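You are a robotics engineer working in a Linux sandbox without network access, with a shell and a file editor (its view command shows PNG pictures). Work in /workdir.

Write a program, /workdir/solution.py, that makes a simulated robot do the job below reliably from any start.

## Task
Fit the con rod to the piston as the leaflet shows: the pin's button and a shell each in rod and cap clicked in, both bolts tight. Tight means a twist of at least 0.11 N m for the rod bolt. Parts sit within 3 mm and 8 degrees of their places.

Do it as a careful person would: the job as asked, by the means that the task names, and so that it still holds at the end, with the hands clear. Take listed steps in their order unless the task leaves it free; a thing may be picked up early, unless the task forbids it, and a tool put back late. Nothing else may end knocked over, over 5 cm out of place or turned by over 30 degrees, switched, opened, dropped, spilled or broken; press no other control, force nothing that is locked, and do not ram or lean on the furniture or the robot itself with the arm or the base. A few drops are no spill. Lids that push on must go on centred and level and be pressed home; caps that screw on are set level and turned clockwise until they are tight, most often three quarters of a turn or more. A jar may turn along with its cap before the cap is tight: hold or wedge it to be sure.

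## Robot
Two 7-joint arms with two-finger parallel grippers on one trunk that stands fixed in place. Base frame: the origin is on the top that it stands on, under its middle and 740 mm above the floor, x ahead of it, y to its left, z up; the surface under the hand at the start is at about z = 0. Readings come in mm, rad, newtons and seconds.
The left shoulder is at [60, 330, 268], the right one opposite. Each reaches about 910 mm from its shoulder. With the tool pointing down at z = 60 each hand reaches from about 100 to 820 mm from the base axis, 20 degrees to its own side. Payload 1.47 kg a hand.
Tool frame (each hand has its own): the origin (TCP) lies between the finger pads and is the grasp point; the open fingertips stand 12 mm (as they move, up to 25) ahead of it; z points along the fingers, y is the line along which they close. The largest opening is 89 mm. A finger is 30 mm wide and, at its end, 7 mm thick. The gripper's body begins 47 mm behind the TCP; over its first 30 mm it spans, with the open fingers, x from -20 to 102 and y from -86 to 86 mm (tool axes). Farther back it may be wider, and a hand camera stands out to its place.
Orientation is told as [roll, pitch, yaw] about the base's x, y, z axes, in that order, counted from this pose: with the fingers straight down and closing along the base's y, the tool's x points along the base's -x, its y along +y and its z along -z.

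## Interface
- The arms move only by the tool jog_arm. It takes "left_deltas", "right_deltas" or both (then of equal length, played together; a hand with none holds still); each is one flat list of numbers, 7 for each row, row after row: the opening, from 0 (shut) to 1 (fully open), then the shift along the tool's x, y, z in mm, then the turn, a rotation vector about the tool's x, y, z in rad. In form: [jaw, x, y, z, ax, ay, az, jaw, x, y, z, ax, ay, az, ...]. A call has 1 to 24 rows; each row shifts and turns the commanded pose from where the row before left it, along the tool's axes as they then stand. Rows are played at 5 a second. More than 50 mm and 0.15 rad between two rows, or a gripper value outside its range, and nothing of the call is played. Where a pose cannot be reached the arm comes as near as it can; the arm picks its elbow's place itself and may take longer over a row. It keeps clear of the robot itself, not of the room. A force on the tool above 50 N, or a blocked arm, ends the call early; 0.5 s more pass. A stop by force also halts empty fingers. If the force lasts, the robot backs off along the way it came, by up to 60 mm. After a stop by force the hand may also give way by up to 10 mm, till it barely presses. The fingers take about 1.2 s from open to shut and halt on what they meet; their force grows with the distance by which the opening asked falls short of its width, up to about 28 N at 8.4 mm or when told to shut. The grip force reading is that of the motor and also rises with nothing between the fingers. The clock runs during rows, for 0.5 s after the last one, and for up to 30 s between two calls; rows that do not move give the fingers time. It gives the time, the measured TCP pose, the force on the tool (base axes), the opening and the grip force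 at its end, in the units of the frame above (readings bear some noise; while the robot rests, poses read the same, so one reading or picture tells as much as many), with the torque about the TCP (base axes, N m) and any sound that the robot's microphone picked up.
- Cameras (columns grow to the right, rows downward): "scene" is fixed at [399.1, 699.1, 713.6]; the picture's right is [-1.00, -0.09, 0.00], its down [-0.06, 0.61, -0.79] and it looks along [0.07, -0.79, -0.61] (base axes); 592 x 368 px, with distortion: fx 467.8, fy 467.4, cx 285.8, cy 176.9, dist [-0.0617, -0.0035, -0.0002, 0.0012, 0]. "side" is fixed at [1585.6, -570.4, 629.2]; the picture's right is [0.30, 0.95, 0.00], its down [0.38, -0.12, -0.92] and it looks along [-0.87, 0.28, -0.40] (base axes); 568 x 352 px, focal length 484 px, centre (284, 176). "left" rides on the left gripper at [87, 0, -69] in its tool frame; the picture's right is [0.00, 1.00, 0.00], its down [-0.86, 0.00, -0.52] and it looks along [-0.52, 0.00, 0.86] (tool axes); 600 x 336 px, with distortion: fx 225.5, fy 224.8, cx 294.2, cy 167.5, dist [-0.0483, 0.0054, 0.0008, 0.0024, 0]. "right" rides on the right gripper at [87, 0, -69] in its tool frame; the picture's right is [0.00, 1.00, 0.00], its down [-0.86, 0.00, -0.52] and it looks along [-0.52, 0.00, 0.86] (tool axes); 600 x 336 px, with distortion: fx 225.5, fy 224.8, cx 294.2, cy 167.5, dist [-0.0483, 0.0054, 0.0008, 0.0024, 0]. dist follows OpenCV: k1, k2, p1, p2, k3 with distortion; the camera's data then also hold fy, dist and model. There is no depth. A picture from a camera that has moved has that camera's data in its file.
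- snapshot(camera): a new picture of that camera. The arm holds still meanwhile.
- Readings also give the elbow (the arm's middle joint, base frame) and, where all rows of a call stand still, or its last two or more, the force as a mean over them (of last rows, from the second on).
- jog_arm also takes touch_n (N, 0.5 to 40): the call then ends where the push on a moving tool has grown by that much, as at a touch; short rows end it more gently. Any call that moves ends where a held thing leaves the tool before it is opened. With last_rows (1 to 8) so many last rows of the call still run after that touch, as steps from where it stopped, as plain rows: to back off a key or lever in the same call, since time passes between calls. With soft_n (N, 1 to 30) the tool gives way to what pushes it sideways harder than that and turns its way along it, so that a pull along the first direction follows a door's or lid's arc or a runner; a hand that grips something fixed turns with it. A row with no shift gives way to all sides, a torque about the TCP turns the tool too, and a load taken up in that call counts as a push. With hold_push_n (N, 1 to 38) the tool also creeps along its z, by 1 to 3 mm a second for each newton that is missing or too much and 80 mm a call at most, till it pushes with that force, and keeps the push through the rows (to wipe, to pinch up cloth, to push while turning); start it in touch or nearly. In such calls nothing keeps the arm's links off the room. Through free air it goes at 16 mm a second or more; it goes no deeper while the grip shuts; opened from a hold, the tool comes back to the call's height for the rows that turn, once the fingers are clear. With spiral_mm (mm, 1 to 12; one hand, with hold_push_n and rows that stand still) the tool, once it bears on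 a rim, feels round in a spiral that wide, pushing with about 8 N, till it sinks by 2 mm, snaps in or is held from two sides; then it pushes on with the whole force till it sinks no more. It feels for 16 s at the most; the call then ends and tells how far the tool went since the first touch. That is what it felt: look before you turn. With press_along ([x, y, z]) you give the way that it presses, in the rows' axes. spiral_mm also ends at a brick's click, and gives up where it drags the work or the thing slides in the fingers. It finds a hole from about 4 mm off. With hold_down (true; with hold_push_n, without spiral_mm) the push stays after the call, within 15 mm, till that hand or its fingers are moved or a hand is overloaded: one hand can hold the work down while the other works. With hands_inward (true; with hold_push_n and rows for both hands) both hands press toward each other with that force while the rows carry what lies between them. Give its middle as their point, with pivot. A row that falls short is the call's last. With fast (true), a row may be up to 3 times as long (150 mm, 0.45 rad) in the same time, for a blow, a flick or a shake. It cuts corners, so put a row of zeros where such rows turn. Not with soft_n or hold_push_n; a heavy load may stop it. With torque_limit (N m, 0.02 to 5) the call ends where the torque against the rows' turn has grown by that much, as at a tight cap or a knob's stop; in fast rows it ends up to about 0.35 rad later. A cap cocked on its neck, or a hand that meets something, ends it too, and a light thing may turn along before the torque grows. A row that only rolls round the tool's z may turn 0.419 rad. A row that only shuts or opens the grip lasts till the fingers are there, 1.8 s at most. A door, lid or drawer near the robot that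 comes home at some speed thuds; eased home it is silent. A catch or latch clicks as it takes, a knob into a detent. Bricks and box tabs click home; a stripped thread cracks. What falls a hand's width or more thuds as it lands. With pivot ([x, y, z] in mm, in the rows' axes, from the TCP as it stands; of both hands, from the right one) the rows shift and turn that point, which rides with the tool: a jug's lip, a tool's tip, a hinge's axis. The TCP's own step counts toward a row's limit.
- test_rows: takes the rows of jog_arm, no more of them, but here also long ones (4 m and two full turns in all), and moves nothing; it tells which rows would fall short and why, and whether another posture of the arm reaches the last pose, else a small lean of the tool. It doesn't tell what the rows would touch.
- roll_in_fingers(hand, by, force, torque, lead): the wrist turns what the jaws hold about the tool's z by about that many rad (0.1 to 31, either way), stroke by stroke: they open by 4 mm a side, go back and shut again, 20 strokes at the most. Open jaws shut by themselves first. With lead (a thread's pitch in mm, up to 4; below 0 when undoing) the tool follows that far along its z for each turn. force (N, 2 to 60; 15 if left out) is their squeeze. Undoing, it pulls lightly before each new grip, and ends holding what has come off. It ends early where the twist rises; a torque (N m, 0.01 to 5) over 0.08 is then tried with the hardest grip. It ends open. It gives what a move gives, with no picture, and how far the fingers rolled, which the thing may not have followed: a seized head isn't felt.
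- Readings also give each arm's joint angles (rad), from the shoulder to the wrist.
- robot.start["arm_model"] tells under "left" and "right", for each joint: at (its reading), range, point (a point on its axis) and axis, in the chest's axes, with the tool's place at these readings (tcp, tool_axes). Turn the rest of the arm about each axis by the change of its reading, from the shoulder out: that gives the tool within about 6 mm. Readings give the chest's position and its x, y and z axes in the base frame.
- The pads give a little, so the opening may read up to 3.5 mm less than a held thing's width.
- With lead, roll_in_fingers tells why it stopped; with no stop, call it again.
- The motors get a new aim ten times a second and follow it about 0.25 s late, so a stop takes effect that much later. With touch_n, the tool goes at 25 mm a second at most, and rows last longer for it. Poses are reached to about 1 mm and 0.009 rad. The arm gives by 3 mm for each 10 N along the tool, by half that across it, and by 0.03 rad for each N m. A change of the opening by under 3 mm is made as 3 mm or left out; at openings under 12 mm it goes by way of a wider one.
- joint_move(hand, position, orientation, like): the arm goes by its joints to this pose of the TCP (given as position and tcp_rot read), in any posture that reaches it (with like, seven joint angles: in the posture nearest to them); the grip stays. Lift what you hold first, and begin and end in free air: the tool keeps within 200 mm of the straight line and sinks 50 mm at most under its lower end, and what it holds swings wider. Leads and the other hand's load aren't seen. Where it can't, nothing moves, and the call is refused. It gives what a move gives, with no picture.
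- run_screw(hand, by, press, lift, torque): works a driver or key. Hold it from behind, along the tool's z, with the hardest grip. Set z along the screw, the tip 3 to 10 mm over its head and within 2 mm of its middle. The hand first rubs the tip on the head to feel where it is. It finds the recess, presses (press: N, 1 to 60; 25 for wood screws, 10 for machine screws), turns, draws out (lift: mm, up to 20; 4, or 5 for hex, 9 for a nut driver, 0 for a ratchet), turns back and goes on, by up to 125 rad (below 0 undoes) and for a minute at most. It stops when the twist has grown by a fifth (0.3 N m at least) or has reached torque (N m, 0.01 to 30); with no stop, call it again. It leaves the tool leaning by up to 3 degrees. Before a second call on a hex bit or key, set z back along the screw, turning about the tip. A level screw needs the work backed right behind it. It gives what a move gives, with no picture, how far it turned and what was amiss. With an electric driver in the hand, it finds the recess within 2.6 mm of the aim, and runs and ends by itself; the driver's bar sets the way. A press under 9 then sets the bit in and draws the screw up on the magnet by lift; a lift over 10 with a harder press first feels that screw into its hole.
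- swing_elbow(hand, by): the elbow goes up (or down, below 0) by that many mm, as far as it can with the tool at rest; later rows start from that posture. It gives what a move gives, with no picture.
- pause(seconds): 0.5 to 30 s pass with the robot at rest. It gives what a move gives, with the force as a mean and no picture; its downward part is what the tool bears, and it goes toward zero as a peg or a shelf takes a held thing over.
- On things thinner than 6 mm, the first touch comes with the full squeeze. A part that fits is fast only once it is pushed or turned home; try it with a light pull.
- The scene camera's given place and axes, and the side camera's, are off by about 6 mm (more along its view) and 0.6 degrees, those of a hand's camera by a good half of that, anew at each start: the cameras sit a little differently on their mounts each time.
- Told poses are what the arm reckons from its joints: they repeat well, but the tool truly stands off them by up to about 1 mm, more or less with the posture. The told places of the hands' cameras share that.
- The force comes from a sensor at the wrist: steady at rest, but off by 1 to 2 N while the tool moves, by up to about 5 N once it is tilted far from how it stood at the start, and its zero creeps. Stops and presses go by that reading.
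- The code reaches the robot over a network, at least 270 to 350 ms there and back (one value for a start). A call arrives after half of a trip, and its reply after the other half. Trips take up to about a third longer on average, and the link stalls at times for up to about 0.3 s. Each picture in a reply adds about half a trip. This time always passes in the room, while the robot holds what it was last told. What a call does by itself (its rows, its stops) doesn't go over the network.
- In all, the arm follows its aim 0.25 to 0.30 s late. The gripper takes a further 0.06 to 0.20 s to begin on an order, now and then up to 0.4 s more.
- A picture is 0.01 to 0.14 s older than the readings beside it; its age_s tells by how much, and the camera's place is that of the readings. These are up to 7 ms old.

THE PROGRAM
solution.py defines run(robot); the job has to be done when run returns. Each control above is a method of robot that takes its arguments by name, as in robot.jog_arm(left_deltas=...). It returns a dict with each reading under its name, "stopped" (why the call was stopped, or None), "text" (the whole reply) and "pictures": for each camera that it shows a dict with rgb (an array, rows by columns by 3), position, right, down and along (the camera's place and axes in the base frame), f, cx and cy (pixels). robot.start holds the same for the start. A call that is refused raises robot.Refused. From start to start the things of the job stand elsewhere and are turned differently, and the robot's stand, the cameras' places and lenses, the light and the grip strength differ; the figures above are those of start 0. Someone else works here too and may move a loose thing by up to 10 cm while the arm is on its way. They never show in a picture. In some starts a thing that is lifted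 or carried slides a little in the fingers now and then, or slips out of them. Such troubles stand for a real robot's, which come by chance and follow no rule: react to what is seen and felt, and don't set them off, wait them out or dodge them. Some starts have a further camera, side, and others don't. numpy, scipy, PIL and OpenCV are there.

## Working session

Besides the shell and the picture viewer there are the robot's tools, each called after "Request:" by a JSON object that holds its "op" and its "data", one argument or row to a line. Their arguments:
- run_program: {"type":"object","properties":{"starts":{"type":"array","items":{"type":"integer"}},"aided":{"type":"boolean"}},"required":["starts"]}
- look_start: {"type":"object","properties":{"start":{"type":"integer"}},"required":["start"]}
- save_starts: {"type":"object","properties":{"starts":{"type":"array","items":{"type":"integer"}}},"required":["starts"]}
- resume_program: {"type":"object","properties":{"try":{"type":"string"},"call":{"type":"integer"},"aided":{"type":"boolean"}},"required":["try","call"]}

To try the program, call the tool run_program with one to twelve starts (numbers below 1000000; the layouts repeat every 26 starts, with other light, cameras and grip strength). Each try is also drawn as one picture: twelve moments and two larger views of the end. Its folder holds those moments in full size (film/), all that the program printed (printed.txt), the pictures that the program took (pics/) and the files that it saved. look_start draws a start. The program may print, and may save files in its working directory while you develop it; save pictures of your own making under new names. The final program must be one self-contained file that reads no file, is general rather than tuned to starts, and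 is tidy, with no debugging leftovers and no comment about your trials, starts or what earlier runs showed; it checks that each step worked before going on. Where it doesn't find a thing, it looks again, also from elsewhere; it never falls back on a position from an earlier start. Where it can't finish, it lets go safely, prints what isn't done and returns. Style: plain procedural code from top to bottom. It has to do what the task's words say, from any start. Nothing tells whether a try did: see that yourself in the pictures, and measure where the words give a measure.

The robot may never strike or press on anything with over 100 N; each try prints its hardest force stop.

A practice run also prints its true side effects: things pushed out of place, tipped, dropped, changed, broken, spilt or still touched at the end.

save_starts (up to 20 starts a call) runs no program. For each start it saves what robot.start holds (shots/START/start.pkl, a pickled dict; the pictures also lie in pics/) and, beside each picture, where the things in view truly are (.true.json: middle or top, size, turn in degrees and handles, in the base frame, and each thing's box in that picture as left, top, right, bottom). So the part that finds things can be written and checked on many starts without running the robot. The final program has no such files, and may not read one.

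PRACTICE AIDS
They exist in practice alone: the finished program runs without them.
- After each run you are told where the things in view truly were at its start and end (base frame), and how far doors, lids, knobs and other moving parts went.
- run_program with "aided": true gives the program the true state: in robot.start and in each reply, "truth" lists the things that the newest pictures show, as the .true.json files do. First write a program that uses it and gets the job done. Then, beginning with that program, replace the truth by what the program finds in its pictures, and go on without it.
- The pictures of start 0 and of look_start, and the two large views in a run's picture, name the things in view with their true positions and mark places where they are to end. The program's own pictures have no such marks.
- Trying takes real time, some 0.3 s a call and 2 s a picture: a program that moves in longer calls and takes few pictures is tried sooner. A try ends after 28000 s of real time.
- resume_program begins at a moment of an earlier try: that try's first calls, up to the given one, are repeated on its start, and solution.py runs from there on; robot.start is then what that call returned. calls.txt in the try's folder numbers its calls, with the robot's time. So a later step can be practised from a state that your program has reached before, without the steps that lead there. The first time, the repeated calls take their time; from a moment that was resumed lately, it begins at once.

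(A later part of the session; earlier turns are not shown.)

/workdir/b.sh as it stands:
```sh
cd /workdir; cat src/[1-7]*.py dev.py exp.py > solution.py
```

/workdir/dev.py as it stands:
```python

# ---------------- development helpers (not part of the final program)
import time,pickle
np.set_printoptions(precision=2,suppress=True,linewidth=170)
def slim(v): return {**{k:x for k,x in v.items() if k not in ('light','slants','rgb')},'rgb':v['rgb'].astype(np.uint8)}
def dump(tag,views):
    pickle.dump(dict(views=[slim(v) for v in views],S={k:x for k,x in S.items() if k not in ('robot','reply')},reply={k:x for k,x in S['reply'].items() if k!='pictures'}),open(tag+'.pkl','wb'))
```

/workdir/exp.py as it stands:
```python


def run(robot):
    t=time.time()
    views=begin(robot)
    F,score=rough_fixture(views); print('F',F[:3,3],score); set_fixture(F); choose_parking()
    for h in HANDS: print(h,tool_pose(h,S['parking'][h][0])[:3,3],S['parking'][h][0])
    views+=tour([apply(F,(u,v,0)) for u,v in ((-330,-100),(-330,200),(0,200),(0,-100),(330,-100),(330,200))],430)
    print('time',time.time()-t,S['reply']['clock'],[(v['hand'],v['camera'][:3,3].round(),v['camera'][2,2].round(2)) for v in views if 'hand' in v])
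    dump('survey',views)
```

Request:
{"op": "run_program", "data": {
  "starts": [1,11,13,15,18,19,21,23,25,22],
  "aided": true
}}

```text
start 1: the program ran to its end; ended at 54 s after 33 calls; force stops 0; side effects: none; picture: runs/017_start1/film.png
truly, at the start (base frame, mm): con rod middle [628.0, -359.0, 12.0], turned 35.0 degrees; gudgeon pin middle [382.0, -71.0, 26.0], turned 135.0 degrees; rod cap middle [497.0, -486.0, 17.0], turned -173.0 degrees; ring dowel middle [520.0, -72.0, 8.0], turned 145.0 degrees; ring dowel middle [331.0, -118.0, 8.0], turned -25.0 degrees; pin button middle [428.0, -384.0, 10.0], turned 86.0 degrees; copper bearing shell middle [695.0, -688.0, 13.0], turned -157.0 degrees; bright bearing shell middle [641.0, -179.0, 13.0], turned -3.0 degrees; rod bolt middle [408.0, 50.0, 6.0], turned 0.0 degrees; rod bolt middle [512.0, -163.0, 6.0], turned 74.0 degrees; leaflet middle [347.0, -629.0, 133.0], turned 129.0 degrees; slipper piston middle [453.0, -255.0, 45.0], turned 135.0 degrees
truly, at the end (base frame, mm): con rod middle [628.0, -359.0, 12.0], turned 35.0 degrees; gudgeon pin middle [382.0, -71.0, 26.0], turned 135.0 degrees; rod cap middle [497.0, -486.0, 17.0], turned -173.0 degrees; ring dowel middle [520.0, -72.0, 8.0], turned 145.0 degrees; ring dowel middle [331.0, -118.0, 8.0], turned -25.0 degrees; pin button middle [428.0, -384.0, 10.0], turned 86.0 degrees; copper bearing shell middle [695.0, -688.0, 13.0], turned -157.0 degrees; bright bearing shell middle [641.0, -179.0, 13.0], turned -3.0 degrees; rod bolt middle [408.0, 50.0, 6.0], turned 0.0 degrees; rod bolt middle [512.0, -163.0, 6.0], turned 74.0 degrees; leaflet middle [347.0, -629.0, 133.0], turned 129.0 degrees; slipper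 piston middle [453.0, -255.0, 45.0], turned 135.0 degrees
F [ 450. -252.    0.] 3.3430755
left [ 60. 590. 438.] [ 0.04 -1.06  0.57  1.92  0.58  2.12  2.24]
right [ 60. -70. 438.] [-0.39 -1.28  0.49  1.86  0.72  2.38  1.9 ]
time 29.18910312652588 53.2 [('right', array([ 324., -490.,  397.]), np.float64(-0.86)), ('left', array([377.,  -3., 415.]), np.float64(-0.86)), ('left', array([377.,  -3., 415.]), np.float64(-0.86)), ('right', array([ 324., -490.,  412.]), np.float64(-0.86)), ('left', array([ 521., -183.,  424.]), np.float64(-1.0)), ('left', array([279.,  47., 424.]), np.float64(-1.0)), ('left', array([  70., -168.,  424.]), np.float64(-1.0)), ('right', array([ 758., -410.,  430.]), np.float64(-1.0)), ('right', array([ 549., -627.,  429.]), np.float64(-1.0)), ('right', array([ 308., -396.,  430.]), np.float64(-1.0))]

start 11: the program ran to its end; ended at 74 s after 53 calls; force stops 0; side effects: none; picture: runs/017_start11/film.png
truly, at the start (base frame, mm): con rod middle [163.0, -22.0, 12.0], turned 177.0 degrees; gudgeon pin middle [130.0, -429.0, 26.0], turned -90.0 degrees; rod cap middle [316.0, -219.0, 17.0], turned 109.0 degrees; ring dowel middle [27.0, -530.0, 8.0], turned -118.0 degrees; ring dowel middle [191.0, -606.0, 8.0], turned -100.0 degrees; pin button middle [286.0, -645.0, 10.0], turned 150.0 degrees; copper bearing shell middle [297.0, 17.0, 13.0], turned 23.0 degrees; bright bearing shell middle [219.0, 105.0, 13.0], turned -79.0 degrees; rod bolt middle [321.0, -406.0, 6.0], turned 91.0 degrees; rod bolt middle [410.0, -397.0, 6.0], turned 71.0 degrees; leaflet middle [532.0, -86.0, 133.0], turned -110.0 degrees; slipper piston middle [210.0, -250.0, 45.0], turned -90.0 degrees
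truly, at the end (base frame, mm): con rod middle [163.0, -22.0, 12.0], turned 177.0 degrees; gudgeon pin middle [130.0, -429.0, 26.0], turned -90.0 degrees; rod cap middle [316.0, -219.0, 17.0], turned 109.0 degrees; ring dowel middle [27.0, -530.0, 8.0], turned -118.0 degrees; ring dowel middle [191.0, -606.0, 8.0], turned -100.0 degrees; pin button middle [286.0, -645.0, 10.0], turned 150.0 degrees; copper bearing shell middle [297.0, 17.0, 13.0], turned 23.0 degrees; bright bearing shell middle [219.0, 105.0, 13.0], turned -79.0 degrees; rod bolt middle [321.0, -406.0, 6.0], turned 91.0 degrees; rod bolt middle [410.0, -397.0, 6.0], turned 71.0 degrees; parts carton middle [630.0, -690.0, 35.0], turned -93.0 degrees
F [ 204. -246.    0.] 3.128029
left [ 60. 590. 438.] [ 0.04 -1.06  0.57  1.92  0.58  2.12  2.24]
right [-165.17 -460.    438.  ] [-1.01  1.06 -2.58  1.92  0.58  2.12  2.24]
a view is left out: the left arm found no way
time 37.97189497947693 73.2 [('right', array([ -19., -727.,  360.]), np.float64(-0.86)), ('left', array([233., -43., 442.]), np.float64(-0.86)), ('left', array([233., -42., 442.]), np.float64(-0.86)), ('right', array([ -19., -727.,  412.]), np.float64(-0.86)), ('left', array([106.,  86., 428.]), np.float64(-1.0)), ('left', array([406.,  87., 429.]), np.float64(-1.0)), ('right', array([ 402., -244.,  428.]), np.float64(-1.0)), ('right', array([ 103., -573.,  428.]), np.float64(-1.0)), ('right', array([ 403., -573.,  428.]), np.float64(-1.0))]

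start 13: the program ran to its end; ended at 70 s after 43 calls; force stops 0; side effects: none; picture: runs/017_start13/film.png
truly, at the start (base frame, mm): con rod middle [666.0, -241.0, 12.0], turned 31.0 degrees; gudgeon pin middle [312.0, 0.0, 26.0], turned 135.0 degrees; rod cap middle [377.0, -348.0, 17.0], turned -173.0 degrees; ring dowel middle [100.0, -96.0, 8.0], turned -169.0 degrees; pin button middle [312.0, -99.0, 9.0], turned -96.0 degrees; copper bearing shell middle [784.0, -334.0, 13.0], turned -167.0 degrees; bright bearing shell middle [452.0, -84.0, 13.0], turned -42.0 degrees; rod bolt middle [157.0, -139.0, 6.0], turned 91.0 degrees; rod bolt middle [279.0, 174.0, 6.0], turned 159.0 degrees; leaflet middle [323.0, -609.0, 133.0], turned 114.0 degrees; slipper piston middle [382.0, -184.0, 45.0], turned 135.0 degrees
truly, at the end (base frame, mm): con rod middle [666.0, -241.0, 12.0], turned 31.0 degrees; gudgeon pin middle [312.0, 0.0, 26.0], turned 135.0 degrees; rod cap middle [377.0, -348.0, 17.0], turned -173.0 degrees; ring dowel middle [234.0, -258.0, 8.0], turned 28.0 degrees; ring dowel middle [100.0, -96.0, 8.0], turned -169.0 degrees; pin button middle [312.0, -99.0, 9.0], turned -96.0 degrees; copper bearing shell middle [784.0, -334.0, 13.0], turned -167.0 degrees; bright bearing shell middle [452.0, -84.0, 13.0], turned -42.0 degrees; rod bolt middle [157.0, -139.0, 6.0], turned 91.0 degrees; rod bolt middle [279.0, 174.0, 6.0], turned 159.0 degrees; slipper piston middle [382.0, -184.0, 45.0], turned 135.0 degrees; leaflet middle [323.0, -609.0, 133.0], turned 114.0 degrees
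F [ 378. -180.    0.] 3.2902374
left [ 60. 590. 438.] [ 0.04 -1.06  0.57  1.92  0.58  2.12  2.24]
right [ 190.   -555.17  438.  ] [-1.96 -0.78  0.45  1.97  0.33  1.89  2.67]
time 35.526270627975464 69.4 [('right', array([ 304., -457.,  420.]), np.float64(-0.86)), ('left', array([300., -79., 409.]), np.float64(-0.86)), ('left', array([300., -78., 416.]), np.float64(-0.86)), ('right', array([ 304., -457.,  420.]), np.float64(-0.86)), ('left', array([ 450., -107.,  429.]), np.float64(-1.0)), ('left', array([213., 121., 429.]), np.float64(-1.0)), ('left', array([-349.,  -95.,  423.]), np.float64(-0.77)), ('right', array([ 687., -339.,  429.]), np.float64(-1.0)), ('right', array([ 475., -556.,  428.]), np.float64(-1.0)), ('right', array([ 236., -325.,  428.]), np.float64(-1.0))]

start 15: the program ran to its end; ended at 135 s after 90 calls; force stops 0; side effects: none; picture: runs/017_start15/film.png
truly, at the start (base frame, mm): con rod middle [70.0, 151.0, 12.0], turned 151.0 degrees; gudgeon pin middle [80.0, -179.0, 26.0], turned -90.0 degrees; rod cap middle [265.0, -110.0, 17.0], turned 63.0 degrees; ring dowel middle [115.0, -128.0, 8.0], turned -86.0 degrees; ring dowel middle [160.0, -161.0, 8.0], turned 74.0 degrees; pin button middle [153.0, -272.0, 10.0], turned -86.0 degrees; copper bearing shell middle [274.0, 68.0, 13.0], turned -160.0 degrees; bright bearing shell middle [285.0, 372.0, 13.0], turned 178.0 degrees; rod bolt middle [304.0, -24.0, 6.0], turned 95.0 degrees; rod bolt middle [42.0, -113.0, 6.0], turned 147.0 degrees; leaflet middle [456.0, 341.0, 133.0], turned -85.0 degrees; slipper piston middle [160.0, 0.0, 45.0], turned -90.0 degrees
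truly, at the end (base frame, mm): con rod middle [70.0, 151.0, 12.0], turned 151.0 degrees; gudgeon pin middle [80.0, -179.0, 26.0], turned -90.0 degrees; rod cap middle [265.0, -110.0, 17.0], turned 63.0 degrees; ring dowel middle [115.0, -128.0, 8.0], turned -86.0 degrees; ring dowel middle [160.0, -161.0, 8.0], turned 74.0 degrees; pin button middle [153.0, -272.0, 10.0], turned -86.0 degrees; copper bearing shell middle [274.0, 68.0, 13.0], turned -160.0 degrees; bright bearing shell middle [285.0, 372.0, 13.0], turned 178.0 degrees; rod bolt middle [304.0, -24.0, 6.0], turned 95.0 degrees; rod bolt middle [42.0, -113.0, 6.0], turned 147.0 degrees; parts carton middle [580.0, -440.0, 35.0], turned -93.0 degrees
F [168.   0.   0.] 1.3879226
left [ 60. 590. 438.] [ 0.04 -1.06  0.57  1.92  0.58  2.12  2.24]
right [  60. -590.  438.] [-0.04 -1.06 -0.57  1.92 -0.58  2.12 -2.24]
a view is left out: the left arm found no way
a view is left out: the right arm found no way
time 61.47300982475281 134.5 [('right', array([ 249., -202.,  429.]), np.float64(-0.86)), ('left', array([287., 122., 408.]), np.float64(-0.86)), ('left', array([287., 122., 410.]), np.float64(-0.86)), ('right', array([ 249., -202.,  429.]), np.float64(-0.86)), ('left', array([355., 341., 426.]), np.float64(-1.0)), ('left', array([366.,  10., 425.]), np.float64(-1.0)), ('left', array([ 66.,   1., 425.]), np.float64(-1.0)), ('right', array([ 383., -322.,  432.]), np.float64(-1.0))]

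start 18: the program ran to its end; ended at 54 s after 33 calls; force stops 0; side effects: none; picture: runs/017_start18/film.png
truly, at the start (base frame, mm): con rod middle [689.0, -272.0, 12.0], turned 56.0 degrees; gudgeon pin middle [382.0, -71.0, 26.0], turned 135.0 degrees; rod cap middle [647.0, -442.0, 17.0], turned 152.0 degrees; ring dowel middle [331.0, -338.0, 8.0], turned 112.0 degrees; ring dowel middle [331.0, -131.0, 8.0], turned -166.0 degrees; pin button middle [555.0, -332.0, 10.0], turned -107.0 degrees; copper bearing shell middle [674.0, -540.0, 17.0], turned 55.0 degrees; bright bearing shell middle [706.0, -599.0, 12.0], turned -174.0 degrees; rod bolt middle [360.0, -196.0, 6.0], turned 172.0 degrees; rod bolt middle [243.0, 30.0, 6.0], turned 49.0 degrees; leaflet middle [439.0, -657.0, 133.0], turned 139.0 degrees; slipper piston middle [453.0, -255.0, 45.0], turned 135.0 degrees
truly, at the end (base frame, mm): con rod middle [689.0, -272.0, 12.0], turned 56.0 degrees; gudgeon pin middle [382.0, -71.0, 26.0], turned 135.0 degrees; rod cap middle [647.0, -442.0, 17.0], turned 152.0 degrees; ring dowel middle [331.0, -338.0, 8.0], turned 112.0 degrees; ring dowel middle [331.0, -131.0, 8.0], turned -166.0 degrees; pin button middle [555.0, -332.0, 10.0], turned -107.0 degrees; copper bearing shell middle [674.0, -540.0, 17.0], turned 55.0 degrees; bright bearing shell middle [706.0, -599.0, 12.0], turned -174.0 degrees; rod bolt middle [360.0, -196.0, 6.0], turned 172.0 degrees; rod bolt middle [243.0, 30.0, 6.0], turned 49.0 degrees; slipper piston middle [453.0, -255.0, 45.0], turned 135.0 degrees; leaflet middle [439.0, -657.0, 133.0], turned 139.0 degrees
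F [ 450. -252.    0.] 3.3045652
left [ 60. 590. 438.] [ 0.04 -1.06  0.57  1.92  0.58  2.12  2.24]
right [ 60. -70. 438.] [-0.39 -1.28  0.49  1.86  0.72  2.38  1.9 ]
time 27.78516983985901 53.8 [('right', array([ 329., -487.,  363.]), np.float64(-0.86)), ('left', array([379.,  -7., 353.]), np.float64(-0.85)), ('left', array([379.,  -7., 417.]), np.float64(-0.85)), ('right', array([ 329., -487.,  413.]), np.float64(-0.86)), ('left', array([ 518., -176.,  431.]), np.float64(-1.0)), ('left', array([286.,  50., 431.]), np.float64(-1.0)), ('left', array([  77., -165.,  431.]), np.float64(-1.0)), ('right', array([ 754., -410.,  427.]), np.float64(-1.0)), ('right', array([ 546., -624.,  427.]), np.float64(-1.0)), ('right', array([ 311., -394.,  427.]), np.float64(-1.0))]

start 19: the program ran to its end; ended at 55 s after 32 calls; force stops 0; side effects: none; picture: runs/017_start19/film.png
truly, at the start (base frame, mm): con rod middle [186.0, 184.0, 12.0], turned -159.0 degrees; gudgeon pin middle [130.0, -229.0, 26.0], turned -90.0 degrees; rod cap middle [352.0, -3.0, 17.0], turned -11.0 degrees; ring dowel middle [150.0, -401.0, 8.0], turned -124.0 degrees; ring dowel middle [296.0, -218.0, 8.0], turned -23.0 degrees; pin button middle [380.0, 67.0, 10.0], turned -57.0 degrees; copper bearing shell middle [103.0, 10.0, 13.0], turned -160.0 degrees; bright bearing shell middle [303.0, 126.0, 13.0], turned -102.0 degrees; rod bolt middle [427.0, -175.0, 6.0], turned -18.0 degrees; rod bolt middle [332.0, -289.0, 6.0], turned 89.0 degrees; leaflet middle [531.0, 211.0, 133.0], turned -85.0 degrees; slipper piston middle [210.0, -50.0, 45.0], turned -90.0 degrees; parts carton middle [630.0, -490.0, 35.0], turned -93.0 degrees
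truly, at the end (base frame, mm): con rod middle [186.0, 184.0, 12.0], turned -159.0 degrees; gudgeon pin middle [130.0, -229.0, 26.0], turned -90.0 degrees; rod cap middle [352.0, -3.0, 17.0], turned -11.0 degrees; ring dowel middle [150.0, -401.0, 8.0], turned -124.0 degrees; ring dowel middle [296.0, -218.0, 8.0], turned -23.0 degrees; pin button middle [380.0, 67.0, 10.0], turned -57.0 degrees; copper bearing shell middle [103.0, 10.0, 13.0], turned -160.0 degrees; bright bearing shell middle [303.0, 126.0, 13.0], turned -102.0 degrees; rod bolt middle [427.0, -175.0, 6.0], turned -18.0 degrees; rod bolt middle [332.0, -289.0, 6.0], turned 89.0 degrees; parts carton middle [630.0, -490.0, 35.0], turned -93.0 degrees
F [216. -54.   0.] 1.5352899
left [ 60. 590. 438.] [ 0.04 -1.06  0.57  1.92  0.58  2.12  2.24]
right [  60. -590.  438.] [-0.04 -1.06 -0.57  1.92 -0.58  2.12 -2.24]
time 28.65704917907715 53.9 [('right', array([ 311., -230.,  344.]), np.float64(-0.86)), ('left', array([289., 118., 383.]), np.float64(-0.86)), ('left', array([289., 118., 414.]), np.float64(-0.86)), ('right', array([ 311., -230.,  413.]), np.float64(-0.86)), ('left', array([105., 273., 429.]), np.float64(-1.0)), ('left', array([406., 282., 429.]), np.float64(-1.0)), ('right', array([412., -48., 431.]), np.float64(-1.0)), ('right', array([113., -59., 431.]), np.float64(-1.0)), ('right', array([ 125., -388.,  431.]), np.float64(-1.0)), ('right', array([ 424., -377.,  432.]), np.float64(-1.0))]

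start 21: the program ran to its end; ended at 104 s after 64 calls; force stops 0; side effects: none; picture: runs/017_start21/film.png
truly, at the start (base frame, mm): con rod middle [40.0, 494.0, 12.0], turned -157.0 degrees; gudgeon pin middle [130.0, 71.0, 26.0], turned -90.0 degrees; rod cap middle [324.0, 370.0, 17.0], turned 56.0 degrees; ring dowel middle [342.0, 216.0, 8.0], turned 91.0 degrees; pin button middle [468.0, 114.0, 10.0], turned 16.0 degrees; copper bearing shell middle [242.0, 458.0, 13.0], turned 12.0 degrees; bright bearing shell middle [115.0, 764.0, 13.0], turned -116.0 degrees; rod bolt middle [16.0, 234.0, 6.0], turned -160.0 degrees; rod bolt middle [267.0, 122.0, 6.0], turned 131.0 degrees; slipper piston middle [210.0, 250.0, 45.0], turned -90.0 degrees
truly, at the end (base frame, mm): con rod middle [40.0, 494.0, 12.0], turned -157.0 degrees; gudgeon pin middle [130.0, 71.0, 26.0], turned -90.0 degrees; rod cap middle [324.0, 370.0, 17.0], turned 56.0 degrees; ring dowel middle [75.0, -47.0, 8.0], turned -147.0 degrees; ring dowel middle [342.0, 216.0, 8.0], turned 91.0 degrees; pin button middle [468.0, 114.0, 10.0], turned 16.0 degrees; copper bearing shell middle [242.0, 458.0, 13.0], turned 12.0 degrees; bright bearing shell middle [115.0, 764.0, 13.0], turned -116.0 degrees; rod bolt middle [16.0, 234.0, 6.0], turned -160.0 degrees; rod bolt middle [267.0, 122.0, 6.0], turned 131.0 degrees; parts carton middle [630.0, -190.0, 35.0], turned -93.0 degrees
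F [210. 246.   0.] 2.595524
left [-165.17  460.    438.  ] [ 1.01  1.06  2.58  1.92 -0.58  2.12 -2.24]
right [  60. -590.  438.] [-0.04 -1.06 -0.57  1.92 -0.58  2.12 -2.24]
a view is left out: the right arm found no way
time 48.999027967453 103.8 [('right', array([299.,  66., 432.]), np.float64(-0.86)), ('left', array([-17., 733., 443.]), np.float64(-0.86)), ('left', array([-17., 733., 443.]), np.float64(-0.86)), ('right', array([299.,  66., 432.]), np.float64(-0.86)), ('left', array([100., 575., 430.]), np.float64(-1.0)), ('left', array([399., 585., 429.]), np.float64(-1.0)), ('left', array([410., 255., 430.]), np.float64(-1.0)), ('right', array([123., -88., 433.]), np.float64(-1.0)), ('right', array([423., -79., 433.]), np.float64(-1.0))]

start 23: the program ran to its end; ended at 82 s after 55 calls; force stops 0; side effects: none; picture: runs/017_start23/film.png
truly, at the start (base frame, mm): con rod middle [230.0, 545.0, 12.0], turned -178.0 degrees; gudgeon pin middle [130.0, 171.0, 26.0], turned -90.0 degrees; rod cap middle [106.0, 686.0, 17.0], turned -172.0 degrees; ring dowel middle [76.0, 95.0, 8.0], turned -113.0 degrees; ring dowel middle [123.0, 252.0, 8.0], turned -114.0 degrees; pin button middle [91.0, 458.0, 10.0], turned 49.0 degrees; copper bearing shell middle [318.0, 634.0, 13.0], turned 171.0 degrees; bright bearing shell middle [316.0, 222.0, 13.0], turned 23.0 degrees; rod bolt middle [235.0, 49.0, 8.0], turned 130.0 degrees; rod bolt middle [169.0, 214.0, 6.0], turned 127.0 degrees; parts carton middle [630.0, -90.0, 35.0], turned -93.0 degrees; slipper piston middle [210.0, 350.0, 45.0], turned -90.0 degrees
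truly, at the end (base frame, mm): con rod middle [230.0, 545.0, 12.0], turned -178.0 degrees; gudgeon pin middle [130.0, 171.0, 26.0], turned -90.0 degrees; rod cap middle [106.0, 686.0, 17.0], turned -172.0 degrees; ring dowel middle [76.0, 95.0, 8.0], turned -113.0 degrees; ring dowel middle [123.0, 252.0, 8.0], turned -114.0 degrees; copper bearing shell middle [318.0, 634.0, 13.0], turned 171.0 degrees; bright bearing shell middle [316.0, 222.0, 13.0], turned 23.0 degrees; rod bolt middle [235.0, 49.0, 8.0], turned 130.0 degrees; rod bolt middle [169.0, 214.0, 6.0], turned 127.0 degrees; slipper piston middle [210.0, 350.0, 45.0], turned -90.0 degrees
F [216. 348.   0.] 2.1379657
left [-165.17  200.    438.  ] [-1.09 -1.06 -0.57  1.92 -0.58  2.12 -2.24]
right [  60. -590.  438.] [-0.04 -1.06 -0.57  1.92 -0.58  2.12 -2.24]
a view is left out: the right arm found no way
time 37.09731650352478 81.2 [('right', array([373.,  67., 330.]), np.float64(-0.86)), ('left', array([-18., 732., 420.]), np.float64(-0.86)), ('left', array([-18., 732., 420.]), np.float64(-0.86)), ('right', array([373.,  66., 409.]), np.float64(-0.86)), ('left', array([101., 676., 424.]), np.float64(-1.0)), ('left', array([405., 681., 424.]), np.float64(-1.0)), ('left', array([413., 357., 424.]), np.float64(-1.0)), ('left', array([425.,  24., 424.]), np.float64(-1.0)), ('right', array([126.,  18., 424.]), np.float64(-1.0))]

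start 25: the program ran to its end; ended at 54 s after 34 calls; force stops 0; side effects: none; picture: runs/017_start25/film.png
truly, at the start (base frame, mm): con rod middle [712.0, -304.0, 12.0], turned 42.0 degrees; gudgeon pin middle [382.0, -71.0, 26.0], turned 135.0 degrees; rod cap middle [317.0, -314.0, 17.0], turned 159.0 degrees; ring dowel middle [598.0, -183.0, 8.0], turned -88.0 degrees; ring dowel middle [515.0, -188.0, 8.0], turned 166.0 degrees; pin button middle [370.0, -137.0, 10.0], turned -148.0 degrees; copper bearing shell middle [754.0, -541.0, 13.0], turned 171.0 degrees; bright bearing shell middle [652.0, -596.0, 13.0], turned 167.0 degrees; rod bolt middle [358.0, -187.0, 6.0], turned 128.0 degrees; rod bolt middle [180.0, 4.0, 6.0], turned -47.0 degrees; leaflet middle [423.0, -645.0, 133.0], turned 147.0 degrees; slipper piston middle [453.0, -255.0, 45.0], turned 135.0 degrees
truly, at the end (base frame, mm): con rod middle [712.0, -304.0, 12.0], turned 42.0 degrees; gudgeon pin middle [382.0, -71.0, 26.0], turned 135.0 degrees; rod cap middle [317.0, -314.0, 17.0], turned 159.0 degrees; ring dowel middle [598.0, -183.0, 8.0], turned -88.0 degrees; ring dowel middle [515.0, -188.0, 8.0], turned 166.0 degrees; pin button middle [370.0, -137.0, 10.0], turned -148.0 degrees; copper bearing shell middle [754.0, -541.0, 13.0], turned 171.0 degrees; bright bearing shell middle [652.0, -596.0, 13.0], turned 167.0 degrees; rod bolt middle [358.0, -187.0, 6.0], turned 128.0 degrees; rod bolt middle [180.0, 4.0, 6.0], turned -47.0 degrees; slipper piston middle [453.0, -255.0, 45.0], turned 135.0 degrees; leaflet middle [423.0, -645.0, 133.0], turned 147.0 degrees
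F [ 450. -258.    0.] 3.3991218
left [ 60. 590. 438.] [ 0.04 -1.06  0.57  1.92  0.58  2.12  2.24]
right [ 60. -70. 438.] [-0.39 -1.28  0.49  1.86  0.72  2.38  1.9 ]
time 29.232988357543945 52.9 [('right', array([ 289., -521.,  372.]), np.float64(-0.86)), ('left', array([372., -92., 342.]), np.float64(-0.86)), ('left', array([372., -91., 407.]), np.float64(-0.86)), ('right', array([ 289., -521.,  409.]), np.float64(-0.86)), ('left', array([ 523., -186.,  422.]), np.float64(-1.0)), ('left', array([283.,  40., 421.]), np.float64(-1.0)), ('left', array([  74., -176.,  421.]), np.float64(-1.0)), ('right', array([ 756., -417.,  423.]), np.float64(-1.0)), ('right', array([ 547., -632.,  423.]), np.float64(-1.0)), ('right', array([ 311., -401.,  423.]), np.float64(-1.0))]

start 22: the program ran to its end; ended at 74 s after 44 calls; force stops 0; side effects: none; picture: runs/017_start22/film.png
truly, at the start (base frame, mm): con rod middle [569.0, -136.0, 12.0], turned 52.0 degrees; gudgeon pin middle [241.0, 70.0, 26.0], turned 135.0 degrees; rod cap middle [461.0, -277.0, 17.0], turned 2.0 degrees; ring dowel middle [281.0, 56.0, 8.0], turned 54.0 degrees; ring dowel middle [320.0, 165.0, 8.0], turned 159.0 degrees; pin button middle [-42.0, 75.0, 10.0], turned -115.0 degrees; copper bearing shell middle [704.0, -242.0, 13.0], turned 67.0 degrees; bright bearing shell middle [431.0, -186.0, 13.0], turned 34.0 degrees; rod bolt middle [442.0, 72.0, 6.0], turned 71.0 degrees; rod bolt middle [102.0, 120.0, 6.0], turned 133.0 degrees; slipper piston middle [311.0, -113.0, 45.0], turned 135.0 degrees; leaflet middle [349.0, -561.0, 133.0], turned 129.0 degrees
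truly, at the end (base frame, mm): con rod middle [569.0, -136.0, 12.0], turned 52.0 degrees; gudgeon pin middle [241.0, 70.0, 26.0], turned 135.0 degrees; rod cap middle [461.0, -277.0, 17.0], turned 2.0 degrees; ring dowel middle [281.0, 56.0, 8.0], turned 54.0 degrees; ring dowel middle [320.0, 165.0, 8.0], turned 159.0 degrees; pin button middle [-42.0, 75.0, 10.0], turned -115.0 degrees; copper bearing shell middle [704.0, -242.0, 13.0], turned 67.0 degrees; bright bearing shell middle [431.0, -186.0, 13.0], turned 34.0 degrees; rod bolt middle [442.0, 72.0, 6.0], turned 71.0 degrees; rod bolt middle [102.0, 120.0, 6.0], turned 133.0 degrees; slipper piston middle [311.0, -113.0, 45.0], turned 135.0 degrees
F [ 318. -114.    0.] 3.386114
left [ 60. 590. 438.] [ 0.04 -1.06  0.57  1.92  0.58  2.12  2.24]
right [-165.17 -200.    438.  ] [-2.62 -0.83 -0.5   1.96 -0.38  1.92 -2.58]
time 36.92979979515076 72.9 [('right', array([ 297., -261.,  409.]), np.float64(-0.86)), ('left', array([231.,  48., 443.]), np.float64(-0.86)), ('left', array([231.,  48., 443.]), np.float64(-0.86)), ('right', array([ 297., -260.,  411.]), np.float64(-0.86)), ('left', array([152., 187., 429.]), np.float64(-1.0)), ('left', array([-410.,  -29.,  422.]), np.float64(-0.76)), ('right', array([ 625., -272.,  427.]), np.float64(-1.0)), ('right', array([ 416., -488.,  426.]), np.float64(-1.0)), ('right', array([ 179., -258.,  426.]), np.float64(-1.0)), ('right', array([387., -42., 427.]), np.float64(-1.0))]
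```

```bash
ls /workdir/runs
```

```text
003_start0
004_start0
005_start0
006_start0
007_start0
008_start0
009_start0
010_start0
011_start0
012_start0
013_start0
014_start0
015_start0
016_start0
017_start1
017_start11
017_start13
017_start15
017_start18
017_start19
017_start21
017_start22
017_start23
017_start25
```

```bash
cd /workdir && ls runs/017_start15; cut -c1-330 runs/017_start15/calls.txt | sed -n 12,50p
```

```text
calls.txt
film
film.png
pics
printed.txt
solution.py
survey.pkl
12 18.5 s joint_move
13 20.8 s joint_move
14 23.3 s jog_arm
15 23.6 s snapshot
16 25.6 s joint_move
17 27.4 s joint_move
18 27.8 s snapshot
19 30.1 s joint_move
20 30.4 s snapshot
21 32.9 s joint_move
22 34.5 s joint_move
23 36.1 s joint_move
24 38.2 s joint_move
25 39.8 s joint_move
26 41.3 s joint_move
27 43.1 s joint_move
28 45.1 s joint_move
29 47.2 s joint_move
30 49.0 s joint_move
31 50.6 s joint_move
32 53.4 s joint_move
33 55.6 s joint_move
34 57.2 s joint_move
35 58.9 s joint_move
36 60.4 s joint_move
37 61.9 s joint_move
38 63.6 s joint_move
39 66.0 s joint_move
40 67.6 s joint_move
41 70.0 s joint_move
42 71.7 s joint_move
43 74.7 s joint_move
44 76.9 s joint_move
45 79.8 s joint_move
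46 83.8 s joint_move
47 85.8 s joint_move
48 88.9 s joint_move
49 91.3 s joint_move
50 93.6 s joint_move
```

```bash
cd /workdir && cat >> dev.py <<'EOF'
class Logged:
    def __init__(s,robot): s.r=robot; s.start=robot.start; s.Refused=robot.Refused; s.f=open('log.txt','w'); s.n=0
    def __getattr__(s,name):
        def f(**k):
            short={a:(len(b)//7 if 'deltas' in a else np.round(b,2).tolist() if isinstance(b,list) else b) for a,b in k.items()}
            h=k.get('hand') or k.get('camera') or ('left' if 'left_deltas' in k else 'right'); s.n+=1
            try: r=getattr(s.r,name)(**k)
            except s.Refused as e: note(s.n,name,short,'REFUSED',str(e)[:300]); raise
            if name=='snapshot': note(s.n,name,h); return r
            extra=[l for l in r['text'].split('\n') if not l.startswith(('clock','left_','right_','chest','left joints','right joints','stopped'))]
            note(s.n,name,short,'->',r[h+'_position'],'f',r[h+'_contact_force'],'gap',r[h+'_finger_gap'],np.round(r[h+'_joint angles'],2).tolist() if name=='joint_move' else '',r['stopped'] or '',extra or '')
            return r
        return f
def note(*a): print(*a,file=LOG[0].f,flush=True)
LOG=[]
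def logged(robot): LOG.append(Logged(robot)); return LOG[0]
EOF
sed -i 's/views=begin(robot)/views=begin(logged(robot))/; s/^    for h in HANDS: print.*//; s/^    print(.time.*//' exp.py; sh b.sh
```

```text
(no output)
```

Request:
{"op": "run_program", "data": {
  "starts": [15,21]
}}

```text
start 15: the program ran to its end; ended at 127 s after 87 calls; force stops 0; side effects: none; picture: runs/018_start15/film.png
truly, at the start (base frame, mm): con rod middle [70.0, 151.0, 12.0], turned 151.0 degrees; gudgeon pin middle [80.0, -179.0, 26.0], turned -90.0 degrees; rod cap middle [265.0, -110.0, 17.0], turned 63.0 degrees; ring dowel middle [115.0, -128.0, 8.0], turned -86.0 degrees; ring dowel middle [160.0, -161.0, 8.0], turned 74.0 degrees; pin button middle [153.0, -272.0, 10.0], turned -86.0 degrees; copper bearing shell middle [274.0, 68.0, 13.0], turned -160.0 degrees; bright bearing shell middle [285.0, 372.0, 13.0], turned 178.0 degrees; rod bolt middle [304.0, -24.0, 6.0], turned 95.0 degrees; rod bolt middle [42.0, -113.0, 6.0], turned 147.0 degrees; leaflet middle [456.0, 341.0, 133.0], turned -85.0 degrees; slipper piston middle [160.0, 0.0, 45.0], turned -90.0 degrees
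truly, at the end (base frame, mm): con rod middle [70.0, 151.0, 12.0], turned 151.0 degrees; gudgeon pin middle [80.0, -179.0, 26.0], turned -90.0 degrees; rod cap middle [265.0, -110.0, 17.0], turned 63.0 degrees; ring dowel middle [115.0, -128.0, 8.0], turned -86.0 degrees; ring dowel middle [160.0, -161.0, 8.0], turned 74.0 degrees; pin button middle [153.0, -272.0, 10.0], turned -86.0 degrees; copper bearing shell middle [274.0, 68.0, 13.0], turned -160.0 degrees; bright bearing shell middle [285.0, 372.0, 13.0], turned 178.0 degrees; rod bolt middle [304.0, -24.0, 6.0], turned 95.0 degrees; rod bolt middle [42.0, -113.0, 6.0], turned 147.0 degrees; parts carton middle [580.0, -440.0, 35.0], turned -93.0 degrees
F [168.   0.   0.] 1.3880476
a view is left out: the left arm found no way
a view is left out: the right arm found no way

start 21: the program ran to its end; ended at 68 s after 47 calls; force stops 0; side effects: none; picture: runs/018_start21/film.png
truly, at the start (base frame, mm): con rod middle [40.0, 494.0, 12.0], turned -157.0 degrees; gudgeon pin middle [130.0, 71.0, 26.0], turned -90.0 degrees; rod cap middle [324.0, 370.0, 17.0], turned 56.0 degrees; ring dowel middle [342.0, 216.0, 8.0], turned 91.0 degrees; pin button middle [468.0, 114.0, 10.0], turned 16.0 degrees; copper bearing shell middle [242.0, 458.0, 13.0], turned 12.0 degrees; bright bearing shell middle [115.0, 764.0, 13.0], turned -116.0 degrees; rod bolt middle [16.0, 234.0, 6.0], turned -160.0 degrees; rod bolt middle [267.0, 122.0, 6.0], turned 131.0 degrees; slipper piston middle [210.0, 250.0, 45.0], turned -90.0 degrees
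truly, at the end (base frame, mm): con rod middle [40.0, 494.0, 12.0], turned -157.0 degrees; gudgeon pin middle [130.0, 71.0, 26.0], turned -90.0 degrees; rod cap middle [324.0, 370.0, 17.0], turned 56.0 degrees; ring dowel middle [75.0, -47.0, 8.0], turned -147.0 degrees; ring dowel middle [342.0, 216.0, 8.0], turned 91.0 degrees; pin button middle [468.0, 114.0, 10.0], turned 16.0 degrees; copper bearing shell middle [242.0, 458.0, 13.0], turned 12.0 degrees; bright bearing shell middle [115.0, 764.0, 13.0], turned -116.0 degrees; rod bolt middle [16.0, 234.0, 6.0], turned -160.0 degrees; rod bolt middle [267.0, 122.0, 6.0], turned 131.0 degrees; parts carton middle [630.0, -190.0, 35.0], turned -93.0 degrees
F [210. 246.   0.] 2.591424
a view is left out: the right arm found no way
```

```bash
cd /workdir && grep -n joint_move runs/018_start15/log.txt | sed "s/'orientation'[^]]*\],//; s/'position'://; s/'hand'://; s/f \[.*gap//" | cut -c1-420 | sed -n 6,26p
```

```text
19:19 joint_move { 'left',  [106.73, -3.38, 325.44],  'like': [0.86, -0.35, 0.19, 2.14, 0.52, 1.64, -2.16]} -> [106.6, -3.7, 325.2]  88.8 [0.87, -0.35, 0.18, 2.14, 0.52, 1.64, -2.15]  
21:21 joint_move { 'left',  [106.84, -305.87, 385.44],  'like': [1.15, 0.33, 0.26, 1.34, 0.39, 1.19, -1.07]} -> [106.3, -305.5, 384.8]  88.8 [1.13, 0.33, 0.28, 1.34, 0.38, 1.19, -1.06]  
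22:22 joint_move { 'left',  [106.84, -305.87, 325.44],  'like': [1.14, 0.31, 0.26, 1.52, 0.42, 1.04, -1.14]} REFUSED it found no way there; nothing moved
23:23 joint_move { 'left',  [106.63, -307.2, 355.72],  'like': [1.15, 0.32, 0.26, 1.43, 0.41, 1.12, -1.11]} -> [106.5, -306.8, 355.8]  88.8 [1.12, 0.32, 0.29, 1.43, 0.39, 1.12, -1.1]  
24:24 joint_move { 'left',  [106.84, -305.87, 325.44],  'like': [1.14, 0.31, 0.26, 1.52, 0.42, 1.04, -1.14]} REFUSED it found no way there; nothing moved
25:25 joint_move { 'left',  [106.68, -306.87, 340.64],  'like': [1.14, 0.32, 0.26, 1.47, 0.42, 1.08, -1.12]} -> [106.7, -307.1, 340.5]  88.8 [1.12, 0.32, 0.29, 1.47, 0.4, 1.08, -1.12]  
26:26 joint_move { 'left',  [106.84, -305.87, 325.44],  'like': [1.14, 0.31, 0.26, 1.52, 0.42, 1.04, -1.14]} REFUSED it found no way there; nothing moved
27:27 joint_move { 'left',  [106.84, -305.87, 385.44],  'like': [0.71, 0.42, 0.86, 1.35, 0.11, 1.15, -0.92]} -> [107.1, -305.6, 385.1]  88.8 [0.71, 0.42, 0.86, 1.36, 0.11, 1.14, -0.92]  
28:28 joint_move { 'left',  [106.84, -305.87, 325.44],  'like': [0.67, 0.42, 0.86, 1.53, 0.13, 0.99, -0.97]} REFUSED it found no way there; nothing moved
29:29 joint_move { 'left',  [106.67, -307.17, 355.64],  'like': [0.69, 0.42, 0.86, 1.44, 0.12, 1.07, -0.94]} -> [106.3, -307.1, 355.9]  88.8 [0.69, 0.42, 0.86, 1.45, 0.13, 1.06, -0.95]  
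30:30 joint_move { 'left',  [106.84, -305.87, 325.44],  'like': [0.67, 0.42, 0.86, 1.53, 0.13, 0.99, -0.97]} REFUSED it found no way there; nothing moved
31:31 joint_move { 'left',  [106.71, -306.85, 340.58],  'like': [0.68, 0.42, 0.86, 1.49, 0.12, 1.03, -0.96]} -> [106.8, -307.2, 340.9]  88.8 [0.69, 0.42, 0.86, 1.49, 0.13, 1.03, -0.96]  
32:32 joint_move { 'left',  [106.84, -305.87, 325.44],  'like': [0.67, 0.42, 0.86, 1.53, 0.13, 0.99, -0.97]} REFUSED it found no way there; nothing moved
33:33 joint_move { 'left',  [106.15, -307.08, 401.07],  'like': [0.73, 0.44, 0.85, 1.29, 0.1, 1.19, -0.9]} -> [106.0, -306.8, 401.2]  88.8 [0.73, 0.43, 0.85, 1.29, 0.1, 1.19, -0.9]  
34:34 joint_move { 'left',  [140.35, -309.83, 345.27],  'like': [1.32, 0.48, -0.07, 1.16, 0.53, 1.39, -1.06]} -> [140.3, -310.0, 345.2]  88.8 [1.29, 0.49, -0.02, 1.16, 0.51, 1.39, -1.05]  
35:35 joint_move { 'left',  [106.84, -305.87, 445.44],  'like': [1.91, 0.53, -0.99, 1.03, 0.96, 1.59, -1.21]} -> [107.1, -305.8, 445.7]  88.8 [1.88, 0.51, -0.91, 1.04, 0.91, 1.56, -1.19]  
36:36 joint_move { 'left',  [106.84, -305.87, 325.44],  'like': [2.11, 0.49, -1.01, 1.47, 0.95, 1.28, -1.4]} REFUSED it found no way there; nothing moved
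37:37 joint_move { 'left',  [108.06, -312.58, 389.59],  'like': [2.01, 0.51, -1.0, 1.25, 0.96, 1.44, -1.3]} -> [107.6, -312.4, 389.9]  88.8 [1.95, 0.47, -0.89, 1.26, 0.89, 1.4, -1.28]  
38:38 joint_move { 'left',  [106.84, -305.87, 325.44],  'like': [2.11, 0.49, -1.01, 1.47, 0.95, 1.28, -1.4]} REFUSED it found no way there; nothing moved
39:39 joint_move { 'left',  [107.75, -311.02, 358.36],  'like': [2.06, 0.5, -1.01, 1.36, 0.96, 1.36, -1.35]} -> [107.9, -311.3, 357.9]  88.8 [1.98, 0.45, -0.87, 1.37, 0.88, 1.31, -1.32]  
40:40 joint_move { 'left',  [106.84, -305.87, 325.44],  'like': [2.11, 0.49, -1.01, 1.47, 0.95, 1.28, -1.4]} REFUSED it found no way there; nothing moved
```

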